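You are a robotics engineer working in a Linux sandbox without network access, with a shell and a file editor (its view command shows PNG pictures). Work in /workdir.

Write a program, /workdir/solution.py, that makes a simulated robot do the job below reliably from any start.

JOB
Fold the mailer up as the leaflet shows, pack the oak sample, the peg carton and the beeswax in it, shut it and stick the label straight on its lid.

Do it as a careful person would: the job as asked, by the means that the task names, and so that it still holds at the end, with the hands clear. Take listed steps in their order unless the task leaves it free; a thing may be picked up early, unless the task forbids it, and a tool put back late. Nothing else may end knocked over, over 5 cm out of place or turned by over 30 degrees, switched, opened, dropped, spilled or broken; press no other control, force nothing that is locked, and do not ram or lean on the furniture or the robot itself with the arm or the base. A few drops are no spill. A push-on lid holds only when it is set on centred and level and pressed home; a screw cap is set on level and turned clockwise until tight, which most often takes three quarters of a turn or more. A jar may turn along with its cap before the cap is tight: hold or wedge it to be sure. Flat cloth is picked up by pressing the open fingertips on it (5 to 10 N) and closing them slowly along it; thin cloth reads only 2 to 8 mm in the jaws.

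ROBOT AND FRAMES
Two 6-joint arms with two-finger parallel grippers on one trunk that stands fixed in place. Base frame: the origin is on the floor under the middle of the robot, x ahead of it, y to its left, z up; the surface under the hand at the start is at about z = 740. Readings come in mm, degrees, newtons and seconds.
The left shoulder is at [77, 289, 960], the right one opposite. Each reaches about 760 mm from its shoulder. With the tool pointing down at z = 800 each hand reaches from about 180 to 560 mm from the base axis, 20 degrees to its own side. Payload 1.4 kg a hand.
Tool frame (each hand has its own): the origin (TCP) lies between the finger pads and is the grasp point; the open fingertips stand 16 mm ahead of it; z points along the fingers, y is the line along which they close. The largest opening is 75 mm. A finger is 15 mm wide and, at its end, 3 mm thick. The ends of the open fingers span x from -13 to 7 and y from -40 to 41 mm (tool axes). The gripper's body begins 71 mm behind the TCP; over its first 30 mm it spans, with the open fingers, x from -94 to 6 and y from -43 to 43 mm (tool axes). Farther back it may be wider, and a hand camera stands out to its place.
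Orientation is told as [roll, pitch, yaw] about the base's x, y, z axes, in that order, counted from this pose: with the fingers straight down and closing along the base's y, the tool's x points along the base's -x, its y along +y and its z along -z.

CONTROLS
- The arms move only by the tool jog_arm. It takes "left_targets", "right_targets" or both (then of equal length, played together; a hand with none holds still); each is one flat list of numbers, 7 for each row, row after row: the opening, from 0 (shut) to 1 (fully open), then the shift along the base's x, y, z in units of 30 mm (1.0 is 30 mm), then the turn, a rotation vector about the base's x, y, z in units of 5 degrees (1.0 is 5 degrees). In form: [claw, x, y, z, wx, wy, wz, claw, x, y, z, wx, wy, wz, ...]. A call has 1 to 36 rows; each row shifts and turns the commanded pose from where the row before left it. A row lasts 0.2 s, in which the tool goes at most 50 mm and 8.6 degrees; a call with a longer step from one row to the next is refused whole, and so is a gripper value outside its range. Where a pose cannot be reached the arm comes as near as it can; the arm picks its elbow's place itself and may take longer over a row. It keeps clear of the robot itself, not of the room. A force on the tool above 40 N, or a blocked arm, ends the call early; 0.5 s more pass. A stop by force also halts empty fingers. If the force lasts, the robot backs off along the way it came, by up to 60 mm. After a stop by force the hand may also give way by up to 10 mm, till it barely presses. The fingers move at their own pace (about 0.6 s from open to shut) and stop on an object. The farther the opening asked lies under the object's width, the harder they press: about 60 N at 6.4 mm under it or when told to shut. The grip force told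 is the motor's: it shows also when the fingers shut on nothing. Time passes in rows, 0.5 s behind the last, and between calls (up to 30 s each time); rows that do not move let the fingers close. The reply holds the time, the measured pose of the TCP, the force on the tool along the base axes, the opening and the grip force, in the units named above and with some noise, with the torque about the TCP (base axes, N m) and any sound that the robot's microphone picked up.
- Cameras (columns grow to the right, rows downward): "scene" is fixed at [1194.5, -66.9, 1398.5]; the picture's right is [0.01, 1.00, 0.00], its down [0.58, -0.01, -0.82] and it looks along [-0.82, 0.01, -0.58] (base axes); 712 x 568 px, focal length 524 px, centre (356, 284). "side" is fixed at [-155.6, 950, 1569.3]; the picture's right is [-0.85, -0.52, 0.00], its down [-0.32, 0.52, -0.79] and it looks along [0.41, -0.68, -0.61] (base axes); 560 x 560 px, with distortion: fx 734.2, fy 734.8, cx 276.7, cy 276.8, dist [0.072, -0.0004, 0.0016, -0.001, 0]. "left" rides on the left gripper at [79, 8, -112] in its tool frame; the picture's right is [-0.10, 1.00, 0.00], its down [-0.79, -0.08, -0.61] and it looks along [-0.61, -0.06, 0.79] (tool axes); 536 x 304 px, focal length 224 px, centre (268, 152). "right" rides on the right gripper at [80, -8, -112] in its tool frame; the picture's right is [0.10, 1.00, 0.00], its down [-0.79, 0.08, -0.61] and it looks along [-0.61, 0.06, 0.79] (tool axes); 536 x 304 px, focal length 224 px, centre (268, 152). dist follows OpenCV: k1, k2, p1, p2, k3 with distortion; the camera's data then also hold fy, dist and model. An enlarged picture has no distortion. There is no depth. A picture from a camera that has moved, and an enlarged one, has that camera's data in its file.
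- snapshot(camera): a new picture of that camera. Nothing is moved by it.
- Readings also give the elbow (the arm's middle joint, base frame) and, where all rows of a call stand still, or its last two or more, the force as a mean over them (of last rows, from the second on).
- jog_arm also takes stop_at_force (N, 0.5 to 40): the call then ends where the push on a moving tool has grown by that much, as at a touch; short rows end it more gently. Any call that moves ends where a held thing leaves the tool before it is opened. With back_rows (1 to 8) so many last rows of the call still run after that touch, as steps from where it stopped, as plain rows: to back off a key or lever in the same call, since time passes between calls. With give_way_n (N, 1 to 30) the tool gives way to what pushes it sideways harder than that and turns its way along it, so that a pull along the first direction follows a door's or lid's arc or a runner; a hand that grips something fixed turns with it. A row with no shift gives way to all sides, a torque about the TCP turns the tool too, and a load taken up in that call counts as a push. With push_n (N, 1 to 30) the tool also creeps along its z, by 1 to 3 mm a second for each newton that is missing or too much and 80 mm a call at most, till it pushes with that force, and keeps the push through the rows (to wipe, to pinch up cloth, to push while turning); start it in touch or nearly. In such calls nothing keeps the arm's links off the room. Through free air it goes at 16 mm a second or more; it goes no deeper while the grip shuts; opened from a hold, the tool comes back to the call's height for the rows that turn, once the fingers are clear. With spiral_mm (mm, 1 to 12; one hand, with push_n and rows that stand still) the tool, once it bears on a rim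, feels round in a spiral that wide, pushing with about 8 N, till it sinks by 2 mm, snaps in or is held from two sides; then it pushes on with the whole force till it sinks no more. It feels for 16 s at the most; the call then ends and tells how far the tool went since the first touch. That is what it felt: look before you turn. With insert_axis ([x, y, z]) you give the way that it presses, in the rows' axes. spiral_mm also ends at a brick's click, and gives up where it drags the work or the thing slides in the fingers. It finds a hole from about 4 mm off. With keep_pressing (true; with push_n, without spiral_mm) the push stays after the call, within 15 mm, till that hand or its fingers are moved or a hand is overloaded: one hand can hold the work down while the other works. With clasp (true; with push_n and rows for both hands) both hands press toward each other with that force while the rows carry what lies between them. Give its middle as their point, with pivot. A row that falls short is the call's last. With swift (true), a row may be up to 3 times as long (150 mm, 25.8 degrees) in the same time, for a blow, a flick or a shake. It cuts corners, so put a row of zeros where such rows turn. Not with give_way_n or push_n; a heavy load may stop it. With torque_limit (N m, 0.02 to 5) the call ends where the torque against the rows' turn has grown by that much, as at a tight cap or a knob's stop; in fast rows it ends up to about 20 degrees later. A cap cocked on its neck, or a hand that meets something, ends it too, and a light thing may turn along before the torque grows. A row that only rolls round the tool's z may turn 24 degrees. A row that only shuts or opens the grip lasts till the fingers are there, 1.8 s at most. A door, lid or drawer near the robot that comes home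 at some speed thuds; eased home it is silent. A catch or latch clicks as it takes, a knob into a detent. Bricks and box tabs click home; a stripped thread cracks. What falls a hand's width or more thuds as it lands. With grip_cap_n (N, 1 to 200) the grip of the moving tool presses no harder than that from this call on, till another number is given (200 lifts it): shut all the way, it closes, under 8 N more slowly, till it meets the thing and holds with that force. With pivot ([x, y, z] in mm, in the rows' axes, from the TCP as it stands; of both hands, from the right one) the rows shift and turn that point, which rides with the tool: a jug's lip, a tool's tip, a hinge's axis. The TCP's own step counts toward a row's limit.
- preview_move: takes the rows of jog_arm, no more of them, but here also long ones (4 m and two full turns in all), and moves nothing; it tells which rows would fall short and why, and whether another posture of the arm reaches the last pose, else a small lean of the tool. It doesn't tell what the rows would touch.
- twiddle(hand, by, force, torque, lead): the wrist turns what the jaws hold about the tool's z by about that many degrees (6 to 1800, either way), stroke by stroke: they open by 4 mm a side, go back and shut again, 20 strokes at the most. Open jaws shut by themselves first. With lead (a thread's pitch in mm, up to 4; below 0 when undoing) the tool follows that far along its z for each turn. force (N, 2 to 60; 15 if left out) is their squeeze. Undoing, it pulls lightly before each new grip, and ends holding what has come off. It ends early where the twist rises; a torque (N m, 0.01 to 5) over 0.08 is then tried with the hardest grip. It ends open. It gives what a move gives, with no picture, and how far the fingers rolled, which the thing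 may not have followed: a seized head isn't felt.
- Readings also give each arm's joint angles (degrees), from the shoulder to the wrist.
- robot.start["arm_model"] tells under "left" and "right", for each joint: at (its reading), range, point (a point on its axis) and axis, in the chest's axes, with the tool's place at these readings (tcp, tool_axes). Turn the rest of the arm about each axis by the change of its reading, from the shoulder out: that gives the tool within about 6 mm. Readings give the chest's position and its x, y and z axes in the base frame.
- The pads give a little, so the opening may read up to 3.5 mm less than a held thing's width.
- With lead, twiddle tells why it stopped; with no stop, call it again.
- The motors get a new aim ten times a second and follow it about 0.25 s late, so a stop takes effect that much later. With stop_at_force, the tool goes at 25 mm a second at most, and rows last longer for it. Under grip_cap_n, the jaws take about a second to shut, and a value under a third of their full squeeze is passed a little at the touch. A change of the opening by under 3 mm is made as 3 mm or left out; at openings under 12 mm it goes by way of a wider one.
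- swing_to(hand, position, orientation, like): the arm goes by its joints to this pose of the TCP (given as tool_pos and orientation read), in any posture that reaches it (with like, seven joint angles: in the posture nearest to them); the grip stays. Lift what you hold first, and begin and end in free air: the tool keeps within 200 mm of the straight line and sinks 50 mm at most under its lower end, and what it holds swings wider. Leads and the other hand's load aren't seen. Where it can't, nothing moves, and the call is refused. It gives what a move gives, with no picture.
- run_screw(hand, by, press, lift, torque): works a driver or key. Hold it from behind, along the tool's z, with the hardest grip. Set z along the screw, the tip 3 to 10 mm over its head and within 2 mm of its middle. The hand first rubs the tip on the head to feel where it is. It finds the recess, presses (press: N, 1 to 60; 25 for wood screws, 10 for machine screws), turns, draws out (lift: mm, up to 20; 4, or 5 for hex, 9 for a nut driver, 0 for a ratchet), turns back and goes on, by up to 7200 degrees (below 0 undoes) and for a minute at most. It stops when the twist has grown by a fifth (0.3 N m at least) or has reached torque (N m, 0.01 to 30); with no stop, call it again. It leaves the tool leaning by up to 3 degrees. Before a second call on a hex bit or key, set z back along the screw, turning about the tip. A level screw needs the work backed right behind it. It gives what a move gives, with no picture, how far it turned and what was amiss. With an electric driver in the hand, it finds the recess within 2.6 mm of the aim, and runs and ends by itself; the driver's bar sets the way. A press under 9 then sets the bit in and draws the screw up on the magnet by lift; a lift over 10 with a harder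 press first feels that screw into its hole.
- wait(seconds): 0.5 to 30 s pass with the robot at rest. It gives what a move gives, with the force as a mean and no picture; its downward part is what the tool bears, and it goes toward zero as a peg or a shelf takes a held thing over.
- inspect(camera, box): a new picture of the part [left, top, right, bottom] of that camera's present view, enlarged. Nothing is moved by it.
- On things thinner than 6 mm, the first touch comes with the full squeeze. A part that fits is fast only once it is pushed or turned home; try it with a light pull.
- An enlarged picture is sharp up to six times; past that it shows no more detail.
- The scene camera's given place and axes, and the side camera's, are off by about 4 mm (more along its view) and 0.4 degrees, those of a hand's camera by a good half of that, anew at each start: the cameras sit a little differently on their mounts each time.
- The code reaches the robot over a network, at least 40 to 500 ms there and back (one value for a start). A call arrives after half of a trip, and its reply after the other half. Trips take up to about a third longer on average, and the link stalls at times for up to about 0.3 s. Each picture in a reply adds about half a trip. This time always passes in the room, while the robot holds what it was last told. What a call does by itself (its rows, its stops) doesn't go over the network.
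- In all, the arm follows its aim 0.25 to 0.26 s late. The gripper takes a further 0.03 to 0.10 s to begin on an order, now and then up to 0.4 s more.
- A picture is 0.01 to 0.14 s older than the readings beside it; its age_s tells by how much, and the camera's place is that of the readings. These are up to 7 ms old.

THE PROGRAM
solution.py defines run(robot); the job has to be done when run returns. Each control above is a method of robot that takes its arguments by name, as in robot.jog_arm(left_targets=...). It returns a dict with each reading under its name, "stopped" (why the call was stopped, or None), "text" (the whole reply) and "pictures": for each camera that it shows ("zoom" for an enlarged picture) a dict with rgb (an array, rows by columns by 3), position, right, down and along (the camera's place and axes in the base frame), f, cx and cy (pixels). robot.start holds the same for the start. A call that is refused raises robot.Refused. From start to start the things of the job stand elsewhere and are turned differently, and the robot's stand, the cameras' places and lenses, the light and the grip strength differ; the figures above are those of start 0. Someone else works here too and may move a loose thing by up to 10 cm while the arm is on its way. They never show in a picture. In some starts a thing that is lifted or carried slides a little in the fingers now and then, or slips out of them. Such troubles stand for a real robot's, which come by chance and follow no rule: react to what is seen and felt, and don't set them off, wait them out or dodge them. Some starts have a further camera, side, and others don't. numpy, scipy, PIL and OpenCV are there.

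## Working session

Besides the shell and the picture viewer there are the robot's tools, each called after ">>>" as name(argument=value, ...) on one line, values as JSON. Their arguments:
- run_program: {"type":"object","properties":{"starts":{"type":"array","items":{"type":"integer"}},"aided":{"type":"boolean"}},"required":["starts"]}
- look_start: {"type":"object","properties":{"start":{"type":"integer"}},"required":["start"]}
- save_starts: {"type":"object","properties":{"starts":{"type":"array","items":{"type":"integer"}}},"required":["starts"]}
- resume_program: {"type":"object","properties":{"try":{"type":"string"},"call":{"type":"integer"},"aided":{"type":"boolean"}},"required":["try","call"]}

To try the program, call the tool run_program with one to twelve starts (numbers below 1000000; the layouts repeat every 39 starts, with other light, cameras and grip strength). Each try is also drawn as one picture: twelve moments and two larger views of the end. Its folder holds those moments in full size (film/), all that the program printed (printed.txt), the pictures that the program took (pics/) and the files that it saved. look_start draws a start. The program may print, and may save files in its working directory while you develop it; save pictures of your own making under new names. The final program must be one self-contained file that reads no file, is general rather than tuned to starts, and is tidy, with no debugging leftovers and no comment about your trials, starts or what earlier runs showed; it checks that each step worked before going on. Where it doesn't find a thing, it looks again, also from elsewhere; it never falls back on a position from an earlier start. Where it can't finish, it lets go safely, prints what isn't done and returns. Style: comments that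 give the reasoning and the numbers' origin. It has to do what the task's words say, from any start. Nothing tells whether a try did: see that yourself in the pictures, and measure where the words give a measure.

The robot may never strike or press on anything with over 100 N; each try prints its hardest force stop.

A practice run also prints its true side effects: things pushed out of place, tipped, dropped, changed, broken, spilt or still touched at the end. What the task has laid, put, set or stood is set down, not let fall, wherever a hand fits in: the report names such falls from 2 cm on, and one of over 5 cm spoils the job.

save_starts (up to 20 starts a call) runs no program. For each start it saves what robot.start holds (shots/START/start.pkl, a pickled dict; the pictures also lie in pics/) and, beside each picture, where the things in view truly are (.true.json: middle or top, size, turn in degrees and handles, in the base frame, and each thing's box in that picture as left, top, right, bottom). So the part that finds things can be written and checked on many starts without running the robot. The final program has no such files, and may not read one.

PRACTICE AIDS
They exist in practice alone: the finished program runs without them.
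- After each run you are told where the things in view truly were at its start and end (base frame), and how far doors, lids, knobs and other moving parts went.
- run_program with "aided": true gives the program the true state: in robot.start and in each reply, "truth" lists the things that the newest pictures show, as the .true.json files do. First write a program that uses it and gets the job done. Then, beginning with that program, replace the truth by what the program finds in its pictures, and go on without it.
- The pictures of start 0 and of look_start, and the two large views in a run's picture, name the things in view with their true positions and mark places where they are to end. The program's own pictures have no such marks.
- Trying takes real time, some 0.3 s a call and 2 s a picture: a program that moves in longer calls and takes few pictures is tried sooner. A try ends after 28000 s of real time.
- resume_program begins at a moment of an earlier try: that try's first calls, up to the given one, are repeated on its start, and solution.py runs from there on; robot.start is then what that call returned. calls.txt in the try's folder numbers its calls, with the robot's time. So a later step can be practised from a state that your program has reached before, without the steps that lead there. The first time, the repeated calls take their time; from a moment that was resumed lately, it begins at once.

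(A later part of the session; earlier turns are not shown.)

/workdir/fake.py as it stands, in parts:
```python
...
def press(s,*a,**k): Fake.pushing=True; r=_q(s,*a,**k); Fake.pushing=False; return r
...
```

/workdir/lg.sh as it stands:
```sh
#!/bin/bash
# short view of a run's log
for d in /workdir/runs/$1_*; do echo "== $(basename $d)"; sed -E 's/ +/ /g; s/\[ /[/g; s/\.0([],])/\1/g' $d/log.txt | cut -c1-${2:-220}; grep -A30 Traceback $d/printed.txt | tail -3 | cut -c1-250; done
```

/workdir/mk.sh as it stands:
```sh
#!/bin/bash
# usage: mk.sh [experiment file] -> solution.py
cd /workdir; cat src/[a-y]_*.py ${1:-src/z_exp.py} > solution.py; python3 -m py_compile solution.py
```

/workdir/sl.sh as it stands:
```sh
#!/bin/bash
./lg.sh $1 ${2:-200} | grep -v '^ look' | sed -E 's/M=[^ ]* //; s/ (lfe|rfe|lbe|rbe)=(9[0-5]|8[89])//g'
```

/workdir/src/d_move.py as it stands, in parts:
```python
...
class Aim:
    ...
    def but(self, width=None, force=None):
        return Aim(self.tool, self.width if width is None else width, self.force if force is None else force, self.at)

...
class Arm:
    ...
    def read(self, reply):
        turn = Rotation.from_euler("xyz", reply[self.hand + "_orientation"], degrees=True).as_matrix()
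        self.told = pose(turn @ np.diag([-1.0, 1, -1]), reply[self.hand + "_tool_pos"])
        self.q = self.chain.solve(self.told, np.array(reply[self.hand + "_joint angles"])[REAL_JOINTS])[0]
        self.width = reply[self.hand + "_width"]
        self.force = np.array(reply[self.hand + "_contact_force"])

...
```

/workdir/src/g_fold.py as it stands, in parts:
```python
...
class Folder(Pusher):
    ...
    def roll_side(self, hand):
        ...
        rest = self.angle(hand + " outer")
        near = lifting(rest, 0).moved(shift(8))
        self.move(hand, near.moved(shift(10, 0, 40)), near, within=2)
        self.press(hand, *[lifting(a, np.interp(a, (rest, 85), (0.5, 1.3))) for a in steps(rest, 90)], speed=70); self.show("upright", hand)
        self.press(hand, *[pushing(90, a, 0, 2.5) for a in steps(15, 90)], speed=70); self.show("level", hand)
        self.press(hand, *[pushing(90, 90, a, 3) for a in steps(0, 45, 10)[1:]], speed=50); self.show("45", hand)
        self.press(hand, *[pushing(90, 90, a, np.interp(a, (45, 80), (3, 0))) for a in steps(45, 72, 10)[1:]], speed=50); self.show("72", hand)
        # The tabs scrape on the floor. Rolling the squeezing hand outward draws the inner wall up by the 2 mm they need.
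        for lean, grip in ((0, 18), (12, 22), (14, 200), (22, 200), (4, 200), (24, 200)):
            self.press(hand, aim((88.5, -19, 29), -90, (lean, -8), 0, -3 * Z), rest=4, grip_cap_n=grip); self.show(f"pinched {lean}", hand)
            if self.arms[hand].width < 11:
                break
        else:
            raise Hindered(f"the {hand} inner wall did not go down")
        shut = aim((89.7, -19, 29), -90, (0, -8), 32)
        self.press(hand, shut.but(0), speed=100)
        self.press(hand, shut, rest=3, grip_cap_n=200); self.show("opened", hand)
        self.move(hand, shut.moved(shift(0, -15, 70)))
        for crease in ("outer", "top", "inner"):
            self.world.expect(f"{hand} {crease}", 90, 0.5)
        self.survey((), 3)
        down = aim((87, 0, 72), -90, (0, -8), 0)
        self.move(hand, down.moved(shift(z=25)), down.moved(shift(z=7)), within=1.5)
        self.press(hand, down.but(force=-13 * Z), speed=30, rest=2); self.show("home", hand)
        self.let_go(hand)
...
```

```bash
cd /workdir; python3 - <<'E'
s=open('src/g_fold.py').read()
s=s.replace("((0, 18), (12, 22), (14, 200), (22, 200), (4, 200), (24, 200))","((0, 18), (13, 25), (13, 200), (0, 200), (18, 200), (0, 200))")
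s=s.replace('''        self.press(hand, shut.but(0), speed=100)
''','')
open('src/g_fold.py','w').write(s)
E
./mk.sh
```

```text
(no output)
```

>>> resume_program(try="runs/044_start37", call=362, aided=true)

```text
start 37: the program ran to its end; ended at 609 s after 54 calls; force stops 0; side effects: none; picture: runs/047_start37/film.png
truly, at the start (base frame, mm): mailer middle [343.0, -45.0, 741.0], turned -116.0 degrees; oak sample middle [519.0, 358.0, 748.0], turned 151.0 degrees; mailer inside top [346.0, -47.0, 743.0], turned -116.0 degrees; peg carton middle [386.0, 349.0, 748.0], turned -138.0 degrees; beeswax middle [224.0, 333.0, 748.0], turned -176.0 degrees; label middle [269.0, -366.0, 815.0], turned -113.0 degrees; mailer front wall middle [258.0, -5.0, 741.0], turned to 0.0 degrees (shut 90.0, open 0.0); mailer left front ear middle [310.0, 99.0, 741.0], turned to -0.0 degrees (shut 90.0, open 0.0); mailer left inner wall middle [430.0, 138.0, 741.0], turned to 0.0 degrees (shut 90.0, open 0.0); mailer right front ear middle [209.0, -110.0, 741.0], turned to -0.0 degrees (shut 90.0, open 0.0); mailer left wall top middle [414.0, 104.0, 741.0], turned to 0.0 degrees (shut 90.0, open 0.0); mailer right outer wall middle [287.0, -161.0, 741.0], turned to -0.0 degrees (shut 90.0, open 0.0); mailer left outer wall middle [398.0, 70.0, 741.0], turned to -0.0 degrees (shut 90.0, open 0.0); mailer right wall top middle [271.0, -195.0, 741.0], turned to 0.0 degrees (shut 90.0, open 0.0); mailer back wall middle [427.0, -86.0, 741.0], turned to -0.0 degrees (shut 90.0, open 0.0); mailer right back ear middle [375.0, -190.0, 741.0], turned to 0.0 degrees (shut 90.0, open 0.0)
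truly, at the end (base frame, mm): mailer middle [393.0, 7.0, 741.0], turned -90.0 degrees; oak sample middle [519.0, 358.0, 748.0], turned 151.0 degrees; mailer inside top [397.0, 7.0, 743.0], turned -90.0 degrees; peg carton middle [386.0, 349.0, 748.0], turned -138.0 degrees; beeswax middle [224.0, 333.0, 748.0], turned -176.0 degrees; label middle [269.0, -366.0, 815.0], turned -113.0 degrees; mailer right wall top middle [393.0, -83.0, 811.0], turned to 89.4 degrees (shut 90.0, open 0.0); mailer left wall top middle [392.0, 98.0, 811.0], turned to 86.4 degrees (shut 90.0, open 0.0); mailer right outer wall middle [393.0, -86.0, 776.0], turned to 89.6 degrees (shut 90.0, open 0.0); mailer left outer wall middle [392.0, 101.0, 776.0], turned to 89.6 degrees (shut 90.0, open 0.0); mailer left lid wing middle [481.0, 116.0, 860.0], turned to 1.2 degrees (shut 90.0, open 0.0); mailer right front ear middle [360.0, -83.0, 775.0], turned to 89.5 degrees (shut 90.0, open 0.0); mailer right lid wing middle [482.0, -100.0, 860.0], turned to 1.2 degrees (shut 90.0, open 0.0); mailer right inner wall middle [393.0, -79.0, 777.0], turned to 90.0 degrees (shut 90.0, open 0.0); mailer left front ear middle [359.0, 97.0, 775.0], turned to 89.5 degrees (shut 90.0, open 0.0); mailer left inner wall middle [392.0, 94.0, 777.0], turned to 93.0 degrees (shut 90.0, open 0.0)
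truly, parts that move: mailer front wall turns from 90 (shut) to 0 (open) degrees: 0 at the start, 0 to 89.4 on the way, 89.4 at the end; mailer left front ear turns from 90 (shut) to 0 (open) degrees: -0 at the start, -0 to 91 on the way, 89.5 at the end; mailer left inner wall turns from 90 (shut) to 0 (open) degrees: 0 at the start, 0 to 107.6 on the way, 93 at the end; mailer right front ear turns from 90 (shut) to 0 (open) degrees: -0 at the start, -0 to 90.1 on the way, 89.5 at the end; mailer left wall top turns from 90 (shut) to 0 (open) degrees: 0 at the start, 0 to 98.2 on the way, 86.4 at the end; mailer right outer wall turns from 90 (shut) to 0 (open) degrees: -0 at the start, -0 to 90.3 on the way, 89.6 at the end; mailer left outer wall turns from 90 (shut) to 0 (open) degrees: -0 at the start, -0 to 90.3 on the way, 89.6 at the end; mailer right wall top turns from 90 (shut) to 0 (open) degrees: 0 at the start, 0 to 98.3 on the way, 89.4 at the end
```

```bash
cd /workdir; ./sl.sh 047
```

```text
== 047_start37
resumed /workdir/ckpt/37_walls_523.8.pkl 523.8
364 t=531 upright: r [92 -12 132] err[-3 0 2] w74.8 g0 F[2 -4 2] riw=6 rwt=7 low=20 row=84
365 t=534 level: r [37 -17 71] err[3 2 -4] w71.0 g0 F[1 -1 4] rwt=86 riw=12 row=90 low=20 fw=89
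366 t=536 45: r [55 -18 40] err[5 1 -1] w49.4 g0 F[2 -3 3] row=89 riw=42 rwt=98 low=20 fw=89
367 t=537 72: r [66 -18 33] err[-3 1 3] w27.8 g0 F[4 -5 2] riw=58 row=89 rwt=98 low=20 fw=89
368 t=540 pinched 0: r [84 -18 31] err[-4 1 2] w22.3 g17 F[5 -3 5] riw=65 row=89 rwt=97 low=20 fw=89
369 t=542 pinched 13: r [87 -18 31] err[-1 1 2] w16.2 g21 F[-6 4 4] row=89 riw=96 rwt=75 low=20
370 t=543 pinched 13: r [87 -18 31] err[-1 1 2] w15.9 g56 F[-4 3 4] row=89 riw=96 rwt=75 low=20
371 t=546 pinched 0: r [90 -18 32] err[1 1 3] w8.5 g56 F[6 -4 5] riw=104 row=90 rwt=77 low=20 fw=89
372 t=547 opened: r [90 -18 32] err[0 1 3] w31.5 g0 F[-1 1 0] riw=100 row=90 rwt=79 low=20 fw=89
 380 ['heard: click, click', ('heard', 'click, click')]
380 t=556 home: r [88 -3 73] err[1 -3 1] w0.0 g43 F[1 -1 16] rwt=89 riw=90 row=90 low=20
== rroll done at call 383 t=561
389 t=568 holds: r [90 0 72] err[1 -3 -1] w65.0 g0 F[1 -3 21] rwt=89 row=90 riw=90 fw=89 bw=88
391 t=576 upright: l [-93 -13 132] err[2 -1 2] w74.7 g0 F[-2 -1 1] rwt=89 liw=6 row=90 riw=90 lwt=7 low=83
392 t=578 level: l [-37 -18 74] err[-2 1 -1] w70.8 g0 F[0 1 3] rwt=89 lwt=81 liw=12 low=90 row=90 riw=90
393 t=580 45: l [-56 -17 39] err[-6 2 -2] w49.4 g0 F[-2 -3 2] rwt=89 low=89 liw=44 lwt=98 row=90 riw=90
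394 t=581 72: l [-66 -16 35] err[3 3 5] w27.6 g1 F[-2 -4 2] rwt=89 liw=56 low=89 lwt=98 row=90 riw=90
395 t=583 pinched 0: l [-84 -17 32] err[5 2 3] w21.4 g16 F[-2 -1 4] rwt=89 liw=64 low=89 lwt=98 row=90 riw=90
396 t=586 pinched 13: l [-87 -17 33] err[2 2 4] w15.6 g22 F[5 4 3] rwt=89 low=89 liw=97 lwt=75 row=90 riw=90
397 t=587 pinched 13: l [-87 -17 33] err[2 2 4] w15.4 g56 F[5 4 4] rwt=89 low=89 liw=97 lwt=75 row=90 riw=90
398 t=590 pinched 0: l [-90 -17 34] err[-1 2 5] w8.5 g55 F[-3 -3 6] rwt=89 liw=108 low=90 lwt=72 row=90 riw=90
399 t=591 opened: l [-89 -18 34] err[1 1 5] w32.5 g0 F[-1 -1 0] rwt=89 liw=102 low=90 lwt=77 row=90 riw=90
 406 ['heard: click, click', ('heard', 'click, click')]
406 t=598 home: l [-88 -1 73] err[-1 -1 1] w0.0 g43 F[-1 -1 15] rwt=89 lwt=86 row=90 liw=93 riw=90 low=90
== lroll done at call 409 t=604
== free done at call 416 t=609
```

```bash
cd /workdir && ls && wc -l src/*.py
```

```text
__pycache__
body.py
caps.py
capsfit.py
ckpt
dv.py
fake.py
lg.sh
lib0.py
mk.sh
mont.py
old
pics
plan.py
runs
shots
sl.sh
solution.py
src
start0
t1.py
t10.py
t11.py
t12.py
t13.py
t14.py
t15.py
t16.py
t17.py
t18.py
t19.py
t2.py
t3.py
t5.py
t6.py
t7.py
t8.py
t9.py
tmp
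tools.py
  195 src/a_geo.py
  210 src/b_see.py
  150 src/c_world.py
  213 src/d_move.py
   83 src/e_work.py
  153 src/f_push.py
  222 src/g_fold.py
   92 src/y_dev.py
   26 src/z_exp.py
 1344 total
```

```bash
cd /workdir && cat src/a_geo.py src/d_move.py
```

```text
import cv2
import numpy as np
from scipy.spatial.transform import Rotation

X, Y, Z = np.eye(3)
TABLE = 740.0
CARD = 3.0
HANDS = ("left", "right")


# ---------------------------------------------------------------- poses (4 x 4, mm and degrees)

def unit(v):
    return np.asarray(v, float) / np.linalg.norm(v)


def pose(R, p):
    T = np.eye(4)
    T[:3, :3], T[:3, 3] = R, p
    return T


def shift(x=0.0, y=0.0, z=0.0):
    return pose(np.eye(3), (x, y, z))


def spin(axis, degrees, about=(0, 0, 0)):
    """A turn about the line through `about` along the unit vector `axis`."""
    x, y, z = axis
    K = np.array([[0, -z, y], [z, 0, -x], [-y, x, 0]])
    R = np.eye(3) + np.sin(np.radians(degrees)) * K + (1 - np.cos(np.radians(degrees))) * K @ K
    return pose(R, about - R @ about)


def nudge(six, about):
    """A turn by the rotation vector six[3:] about a point, then a shift by six[:3]."""
    angle = np.linalg.norm(six[3:])
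    return shift(*six[:3]) @ spin(six[3:] / max(angle, 1e-12), angle, about)


def between(A, B):
    """The shift and the rotation vector that take pose A to pose B."""
    return np.r_[B[:3, 3] - A[:3, 3], Rotation.from_matrix(B[:3, :3] @ A[:3, :3].T).as_rotvec(degrees=True)]


def inverse(T):
    return pose(T[:3, :3].T, -T[:3, :3].T @ T[:3, 3])


def apply(T, points):
    return np.asarray(points, float) @ T[:3, :3].T + T[:3, 3]


def cos(degrees):
    return np.cos(np.radians(degrees))


def sin(degrees):
    return np.sin(np.radians(degrees))


# ---------------------------------------------------------------- the blank

def mirrored(half):
    return half + [(-u, v) for u, v in reversed(half)]


def blank_panels():
    """name -> (parent, point on the crease, crease axis, outline), as the blank lies flat."""
    notch = [(11 * cos(a), -127.5 + 11 * sin(a)) for a in (70, 35, 0)]
    corner = [(55 + 22 * cos(a), 283 + 22 * sin(a)) for a in (0, 22, 45, 68, 90)]
    panels = {
        "floor": (None, (0, 0), X, mirrored([(93.2, -59), (93.2, 59)])),
        "front": ("floor", (0, -59), -X, mirrored(notch + [(90.3, -127.5), (90.3, -59)])),
        "back": ("floor", (0, 59), X, mirrored([(90.3, 59), (90.3, 128)])),
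        "lid": ("back", (0, 128), X, mirrored([(82.4, 128), (82.4, 243)])),
        "tuck": ("lid", (0, 243), X, mirrored([(77, 243)] + corner)),
    }
    ear = [(90, 62), (141, 62), (144, 65), (144, 110.5), (119, 124), (90, 125.3)]
    one_side = {
        "front ear": ("front", 90, [(u, -v) for u, v in ear]),
        "back ear": ("back", 90, ear),
        "outer": ("floor", 93.2, [(93.2, -60.2), (162.3, -60.2), (162.3, 60.2), (93.2, 60.2)]),
        "top": ("outer", 162.3, [(162.3, -56.3), (169.2, -56), (169.2, 56), (162.3, 56.3)]),
        "inner": ("top", 169.2, [(169.2, -56), (235.3, -52.8), (235.3, 52.8), (169.2, 56)]),
        "wing": ("lid", 81.7, [(81.7, 130.5), (91, 131.4), (99.3, 134.6), (111.2, 142.7), (124, 155.2),
                               (136.6, 171.6), (141, 179.4), (141, 214.5), (81.7, 236)]),
    }
    for side, s in (("right", 1), ("left", -1)):
        for name, (parent, crease, outline) in one_side.items():
            parent = f"{side} {parent}" if parent in one_side else parent
            panels[f"{side} {name}"] = (parent, (s * crease, 0), -s * Y, [(s * u, v) for u, v in outline])
    return {name: (parent, np.array([*at, CARD / 2]), axis, np.array([(u, v, CARD / 2) for u, v in outline]))
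            for name, (parent, at, axis, outline) in panels.items()}


PANELS = blank_panels()
CREASES = list(PANELS)[1:]


def panel_frames(floor, angles):
    """name -> the pose that carries the flat blank's coordinates to where that panel is."""
    frames = {"floor": floor}
    for name in CREASES:
        parent, at, axis, _ = PANELS[name]
        frames[name] = frames[parent] @ spin(axis, angles.get(name, 0.0), at)
    return frames


def lineage(name):
    """The creases between the floor and a panel."""
    return [] if name == "floor" else lineage(PANELS[name][0]) + [name]


def panel_map():
    """Which panel (counted from 1) each square millimetre of the flat blank belongs to."""
    owner = np.zeros((640, 640), np.uint8)
    for k, (_, _, _, outline) in enumerate(PANELS.values()):
        cv2.fillPoly(owner, [np.round((outline[:, :2] + 320) * 8).astype(np.int32)], k + 1, shift=3)
    return owner


OWNER = panel_map()


def owner_at(points):
    ij = np.clip(np.nan_to_num(points[..., :2]) + 320.5, 0, 639).astype(int)
    return OWNER[ij[..., 1], ij[..., 0]]


def edge_samples():
    """A point every 4 mm round each panel: its panel, place and outward normal, and whether the edge is cut."""
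    panel, points, normals = [], [], []
    for k, (_, _, _, outline) in enumerate(PANELS.values()):
        following = np.roll(outline, -1, 0)
        sense = np.sign(np.cross(outline, following)[:, 2].sum())
        for a, b in zip(outline, following):
            n = max(1, int(np.linalg.norm(b - a) / 4))
            panel += [k] * n
            points += [a + (b - a) * (i + 0.5) / n for i in range(n)]
            normals += [sense * np.cross(unit(b - a), Z)] * n
    panel, points, normals = np.array(panel), np.array(points), np.array(normals)
    cut = np.ones(len(panel), bool)
    for k, (parent, at, axis, _) in enumerate(PANELS.values()):
        if parent:
            on_crease = np.linalg.norm(np.cross(points - at, axis), axis=1) < 1
            beside = owner_at(points + 2 * normals) == k + 1
            cut &= ~(on_crease & ((panel == k) | beside))
    return panel, points, normals, cut


EDGE_PANEL, EDGE_POINT, EDGE_NORMAL, EDGE_CUT = edge_samples()


# ---------------------------------------------------------------- kinematics

REAL_JOINTS = [0, 1, 3, 4, 5, 6]


class Chain:
    """Kinematics of one arm, from the table in robot.start."""

    def __init__(self, start, hand):
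        model = start["arm_model"][hand]
        chest = pose(np.array(start["chest axes"], float).T, start["chest position"])
        self.at = np.array(model["at"])[REAL_JOINTS]
        self.limits = np.array(model["range"])[REAL_JOINTS]
        self.points = apply(chest, np.array(model["point"])[REAL_JOINTS])
        self.axes = np.array([unit(chest[:3, :3] @ a) for a in np.array(model["axis"])[REAL_JOINTS]])
        self.tool = chest @ pose(Rotation.from_matrix(np.array(model["tool_axes"]).T).as_matrix(), model["tcp"])

    def forward(self, q):
        """The tool's pose, and each joint's point and axis."""
        T, points, axes = np.eye(4), np.zeros((6, 3)), np.zeros((6, 3))
        for k in range(6):
            points[k], axes[k] = T[:3, :3] @ self.points[k] + T[:3, 3], T[:3, :3] @ self.axes[k]
            T = T @ spin(self.axes[k], q[k] - self.at[k], self.points[k])
        return T @ self.tool, points, axes

    def jacobian(self, q):
        """mm and degrees at the TCP for each degree of each joint."""
        tool, points, axes = self.forward(q)
        return np.vstack([np.radians(np.cross(axes, tool[:3, 3] - points)).T, axes.T])

    def solve(self, tool, q):
        """The joint angles for a pose, sought from q on, and how far they miss it (a degree counts as 4 mm)."""
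        weight = np.array([1, 1, 1, 4, 4, 4.0])
        for _ in range(40):
            miss = between(self.forward(q)[0], tool) * weight
            if np.abs(miss).max() < 0.05:
                break
            J = self.jacobian(q) * weight[:, None]
            step = np.linalg.solve(J.T @ J + 0.05 * np.eye(6), J.T @ miss)
            q = np.clip(q + step * min(1, 20 / np.abs(step).max()), *self.limits.T)
        return q, np.abs(miss).max()


# ---------------------------------------------------------------- moving

OPEN = 75.0
ROW = 0.2
# Degrees that each joint gives for a newton metre.
GIVE = np.array([0.72, 0.72, 0.72, 5.7, 5.7, 5.7])


class Hindered(Exception):
    """A step did not go as it should."""


class Aim:
    """Where a hand is to be: its true pose, its opening, and the force that it is to put on the tool point `at`."""

    def __init__(self, tool, width, force=(0, 0, 0), at=(0, 0, 16)):
        self.tool, self.width, self.force, self.at = tool, width, np.array(force, float), np.array(at, float)

    def moved(self, T):
        return Aim(T @ self.tool, self.width, T[:3, :3] @ self.force, self.at)

    def but(self, width=None, force=None):
        return Aim(self.tool, self.width if width is None else width, self.force if force is None else force, self.at)

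    def mirrored(self):
        flip = np.diag([-1.0, 1, 1, 1]) @ self.tool @ np.diag([1.0, -1, 1, 1])
        return Aim(flip, self.width, self.force * (-1, 1, 1), self.at * (1, -1, 1))

    def toward(self, other, share):
        tool = nudge(between(self.tool, other.tool) * share, self.tool[:3, 3]) @ self.tool
        return Aim(tool, other.width, self.force + (other.force - self.force) * share, other.at)


def aim(point, camera, lean=(0, 0), width=0.0, force=(0, 0, 0), at=(0, 0, 16)):
    """The hand with its point `at` on `point`, fingers down, the camera's side toward the bearing `camera`,
    and its top leant toward +u and then toward +v by `lean`."""
    turn = spin(-X, lean[1]) @ spin(Y, lean[0]) @ spin(Z, camera) @ spin(X, 180)
    return Aim(shift(*point) @ turn @ shift(*-np.array(at, float)), width, force, at)


def fingertip(width, finger=0):
    """The corners of a fingertip (+1 or -1 along the tool's y), or of both (0)."""
    sides = [s * (width / 2 + y) for s in ([finger] if finger else [1, -1]) for y in (0, 4.5)]
    return np.array([(x, y, 16.3) for x in (-8.5, 7) for y in sides])


def touch(point, way, camera, lean=(0, 0), width=0.0, force=(0, 0, 0), finger=0):
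    """As `aim`, with the fingertip that leads along `way` just touching the plane across it at `point`."""
    corners = fingertip(width, finger)
    middle = corners.mean(0)
    turn = aim(point, camera, lean).tool[:3, :3]
    ahead = ((corners - middle) @ turn.T @ way).max()
    return aim(np.array(point) - ahead * np.array(way), camera, lean, width, force, middle)


def finger_skin(width, finger):
    """Points on the edges of a finger's last 44 mm (or of both fingers'), from its outline in the pictures."""
    z = np.arange(16.3, -28, -1.5)
    slope, back = np.interp(-z, (-16.3, 0, 20, 33), (-8.5, -19.5, -32, -48)), np.interp(-z, (-16.3, 0, 12, 28), (4.5, 5.5, 8, 14))
    return np.concatenate([np.c_[x + 0 * z, s * (width / 2 + y) + 0 * z, z] for s in ([finger] if finger else [1, -1])
                           for x, y in ((7, 0), (7, back), (-8.5, back), (slope, 0), (slope, 4.5))])


def against(panel, frame, spot, camera, lean, width=0.0, finger=0, force=(0, 0, 0)):
    """The hand with its fingertip behind `spot` of a panel, so near that the finger touches the outer face.
    `force` is told in the flat blank's axes."""
    tip = fingertip(width, finger).mean(0)
    hand = aim(apply(frame, (*spot, 0)), camera, lean, width, frame[:3, :3] @ force, tip)
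    skin = apply(inverse(frame) @ hand.tool, finger_skin(width, finger))
    over = skin[owner_at(skin) == list(PANELS).index(panel) + 1, 2].max()
    return hand.moved(shift(*-over * frame[:3, 2]))


def hooked(frame, edge, inward, camera, lean, tip, overlap=0.0, along=0.0, across=0.0, width=0.0):
    """The hand with its point `tip` reaching `overlap` past a panel's edge, behind its outer face. It pushes
    `along` the panel (`inward` from the edge) and `across` it."""
    inward, normal = frame[:3, :3] @ inward, frame[:3, 2]
    hand = aim(apply(frame, (*edge, 0)), camera, lean, width, along * inward + across * normal, tip)
    fingers = hand.tool[:3, 2]
    return hand.moved(shift(*overlap * (fingers if fingers @ normal < 0 else inward)))


class Arm:
    """Turns aims into rows. The joints stick till the command leads them by a certain angle, which is learnt."""

    def __init__(self, world, hand, start):
        self.world, self.hand, self.chain = world, hand, world.chains[hand]
        self.lead = np.outer([-1, 1], [0.3, 1.0, 0.8, 0.6, 0.6, 0.4])
        self.way, self.adrift = np.zeros(6), False
        self.read(start)
        self.command, self.aim, self.aim_q = self.told, Aim(self.tool(), OPEN), self.q

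    def read(self, reply):
        turn = Rotation.from_euler("xyz", reply[self.hand + "_orientation"], degrees=True).as_matrix()
        self.told = pose(turn @ np.diag([-1.0, 1, -1]), reply[self.hand + "_tool_pos"])
        self.q = self.chain.solve(self.told, np.array(reply[self.hand + "_joint angles"])[REAL_JOINTS])[0]
        self.width = reply[self.hand + "_width"]
        self.force = np.array(reply[self.hand + "_contact_force"])

    def tool(self):
        return self.world.correction(self.hand, self.q, self.way) @ self.told

    def torques(self, q, goal):
        wrench = np.r_[goal.force, np.cross(goal.tool[:3, :3] @ goal.at, goal.force) * np.radians(1)]
        return wrench @ self.chain.jacobian(q) / np.radians(1) / 1000

    def row(self, goal):
        q = self.aim_q
        for _ in range(2):
            q = self.chain.solve(inverse(self.world.correction(self.hand, q, self.way)) @ goal.tool, q)[0]
        told = inverse(self.world.correction(self.hand, q, self.way)) @ goal.tool
        load = GIVE * self.torques(q, goal)
        change = q - self.aim_q + 0.3 * (load - GIVE * self.torques(self.aim_q, self.aim))
        self.way = np.clip(self.way + change / 0.1, -1, 1)
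        lead = self.lead.mean(0) + (self.lead[1] - self.lead[0]) / 2 * self.way + load
        command = self.chain.forward(q + lead)[0] @ inverse(self.chain.forward(q)[0]) @ told
        step = between(self.command, command)
        self.command, self.aim, self.aim_q = command, goal, q
        n = int(max(np.linalg.norm(step[:3]) / 48, np.linalg.norm(step[3:]) / 8.3)) + 1
        return [[goal.width / OPEN, *(step[:3] / n / 30), *(step[3:] / n / 5)]] * n

    def learn(self):
        lead = self.chain.solve(self.command, self.q)[0] - self.q
        for side, moved in enumerate((self.way < -0.99, self.way > 0.99)):
            self.lead[side, moved] += 0.7 * np.clip(lead - self.lead[side], -0.8, 0.8)[moved]

    def restart(self):
        """Lets the next move set out from where the hand is, not from where it was to be."""
        self.aim, self.aim_q = Aim(self.tool(), self.aim.width), self.q


class Rig:
    """The robot, as told in the world's true frame."""

    def __init__(self, robot):
        self.robot = robot
        self.world = World(robot.start)
        self.arms = {hand: Arm(self.world, hand, robot.start) for hand in HANDS}
        for hand in HANDS:
            self.world.mounts[hand] = find_mount(View(robot.start["pictures"][hand]), hand)[0]

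    def call(self, tool, **arguments):
        return getattr(self.robot, tool)(**arguments)

    def play(self, paths, speed, rest=0, **options):
        """Takes each hand through its aims (the hands' n-th aims together) at `speed` mm a second."""
        rows = {hand: [] for hand in paths}
        for k in range(max(map(len, paths.values()))):
            legs = {hand: (self.arms[hand].aim, path[min(k, len(path) - 1)]) for hand, path in paths.items()}
            count = 1
            for begin, end in legs.values():
                change = between(begin.tool, end.tool)
                length = max(np.linalg.norm(change[:3]), np.linalg.norm(change[3:]) * 3,
                             np.linalg.norm(end.force - begin.force) * 2)
                count = max(count, length / (speed * ROW), np.linalg.norm(change[3:]) / 7.5)
            count = int(np.ceil(count - 0.05))
            for i in range(count):
                for hand, (begin, end) in legs.items():
                    rows[hand] += self.arms[hand].row(begin.toward(end, (i + 1) / count))
                for made in rows.values():
                    made += [[made[-1][0]] + [0] * 6] * (max(map(len, rows.values())) - len(made))
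        for made in rows.values():
            made += [[made[-1][0]] + [0] * 6] * rest
        total = max(map(len, rows.values()))
        for first in range(0, total, 36):
            reply = self.call("jog_arm", **options, **{
                hand + "_targets": [float(x) for row in made[first:first + 36] for x in row] for hand, made in rows.items()})
            for arm in self.arms.values():
                arm.read(reply)
            if reply["stopped"] or "out of reach" in reply["text"]:
                for hand in HANDS if reply["stopped"] else paths:
                    self.arms[hand].command, self.arms[hand].adrift = self.arms[hand].told, True
                    self.arms[hand].restart()
                raise Hindered(reply["stopped"] or "a pose was out of reach")
        return reply

    def go(self, speed=170, within=None, **paths):
        """Through free air; with `within`, it corrects till the fingertips are so many mm from the last aims."""
        for _ in range(4):
            for hand in paths:
                self.arms[hand].restart()
            self.play(paths, speed, rest=1 if within else 0)
            for hand in paths:
                self.arms[hand].learn()
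            paths = {hand: path[-1:] for hand, path in paths.items() if within and np.linalg.norm(
                apply(self.arms[hand].tool(), path[-1].at) - apply(path[-1].tool, path[-1].at)) > within}
            if not paths:
                break

    def anchor(self, hand):
        """A stop leaves the commanded pose unknown; in free air, a swing to where the hand is sets it anew."""
        arm = self.arms[hand]
        turn = Rotation.from_matrix(arm.told[:3, :3] @ np.diag([-1.0, 1, -1])).as_euler("xyz", degrees=True)
        arm.command, arm.adrift = arm.told, False
        arm.read(self.call("swing_to", hand=hand, position=arm.told[:3, 3].tolist(), orientation=turn.tolist()))

    def push(self, speed=50, rest=0, **paths):
        """In touch with something: the lag tells nothing about the joints' friction then."""
        return self.play(paths, speed, rest)

    def view(self, name, picture=None):
        view = View(picture or self.call("snapshot", camera=name)["pictures"][name])
        view.name = name
        if name in HANDS:
            view.q, view.way = self.arms[name].q, self.arms[name].way
        self.world.place(view)
        view.hidden = np.maximum(*(hand_mask(view, arm.tool(), arm.width) for arm in self.arms.values()))
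        return view

    def look(self, *names, **options):
        return self.world.fit([self.view(name) for name in names], **options)
```

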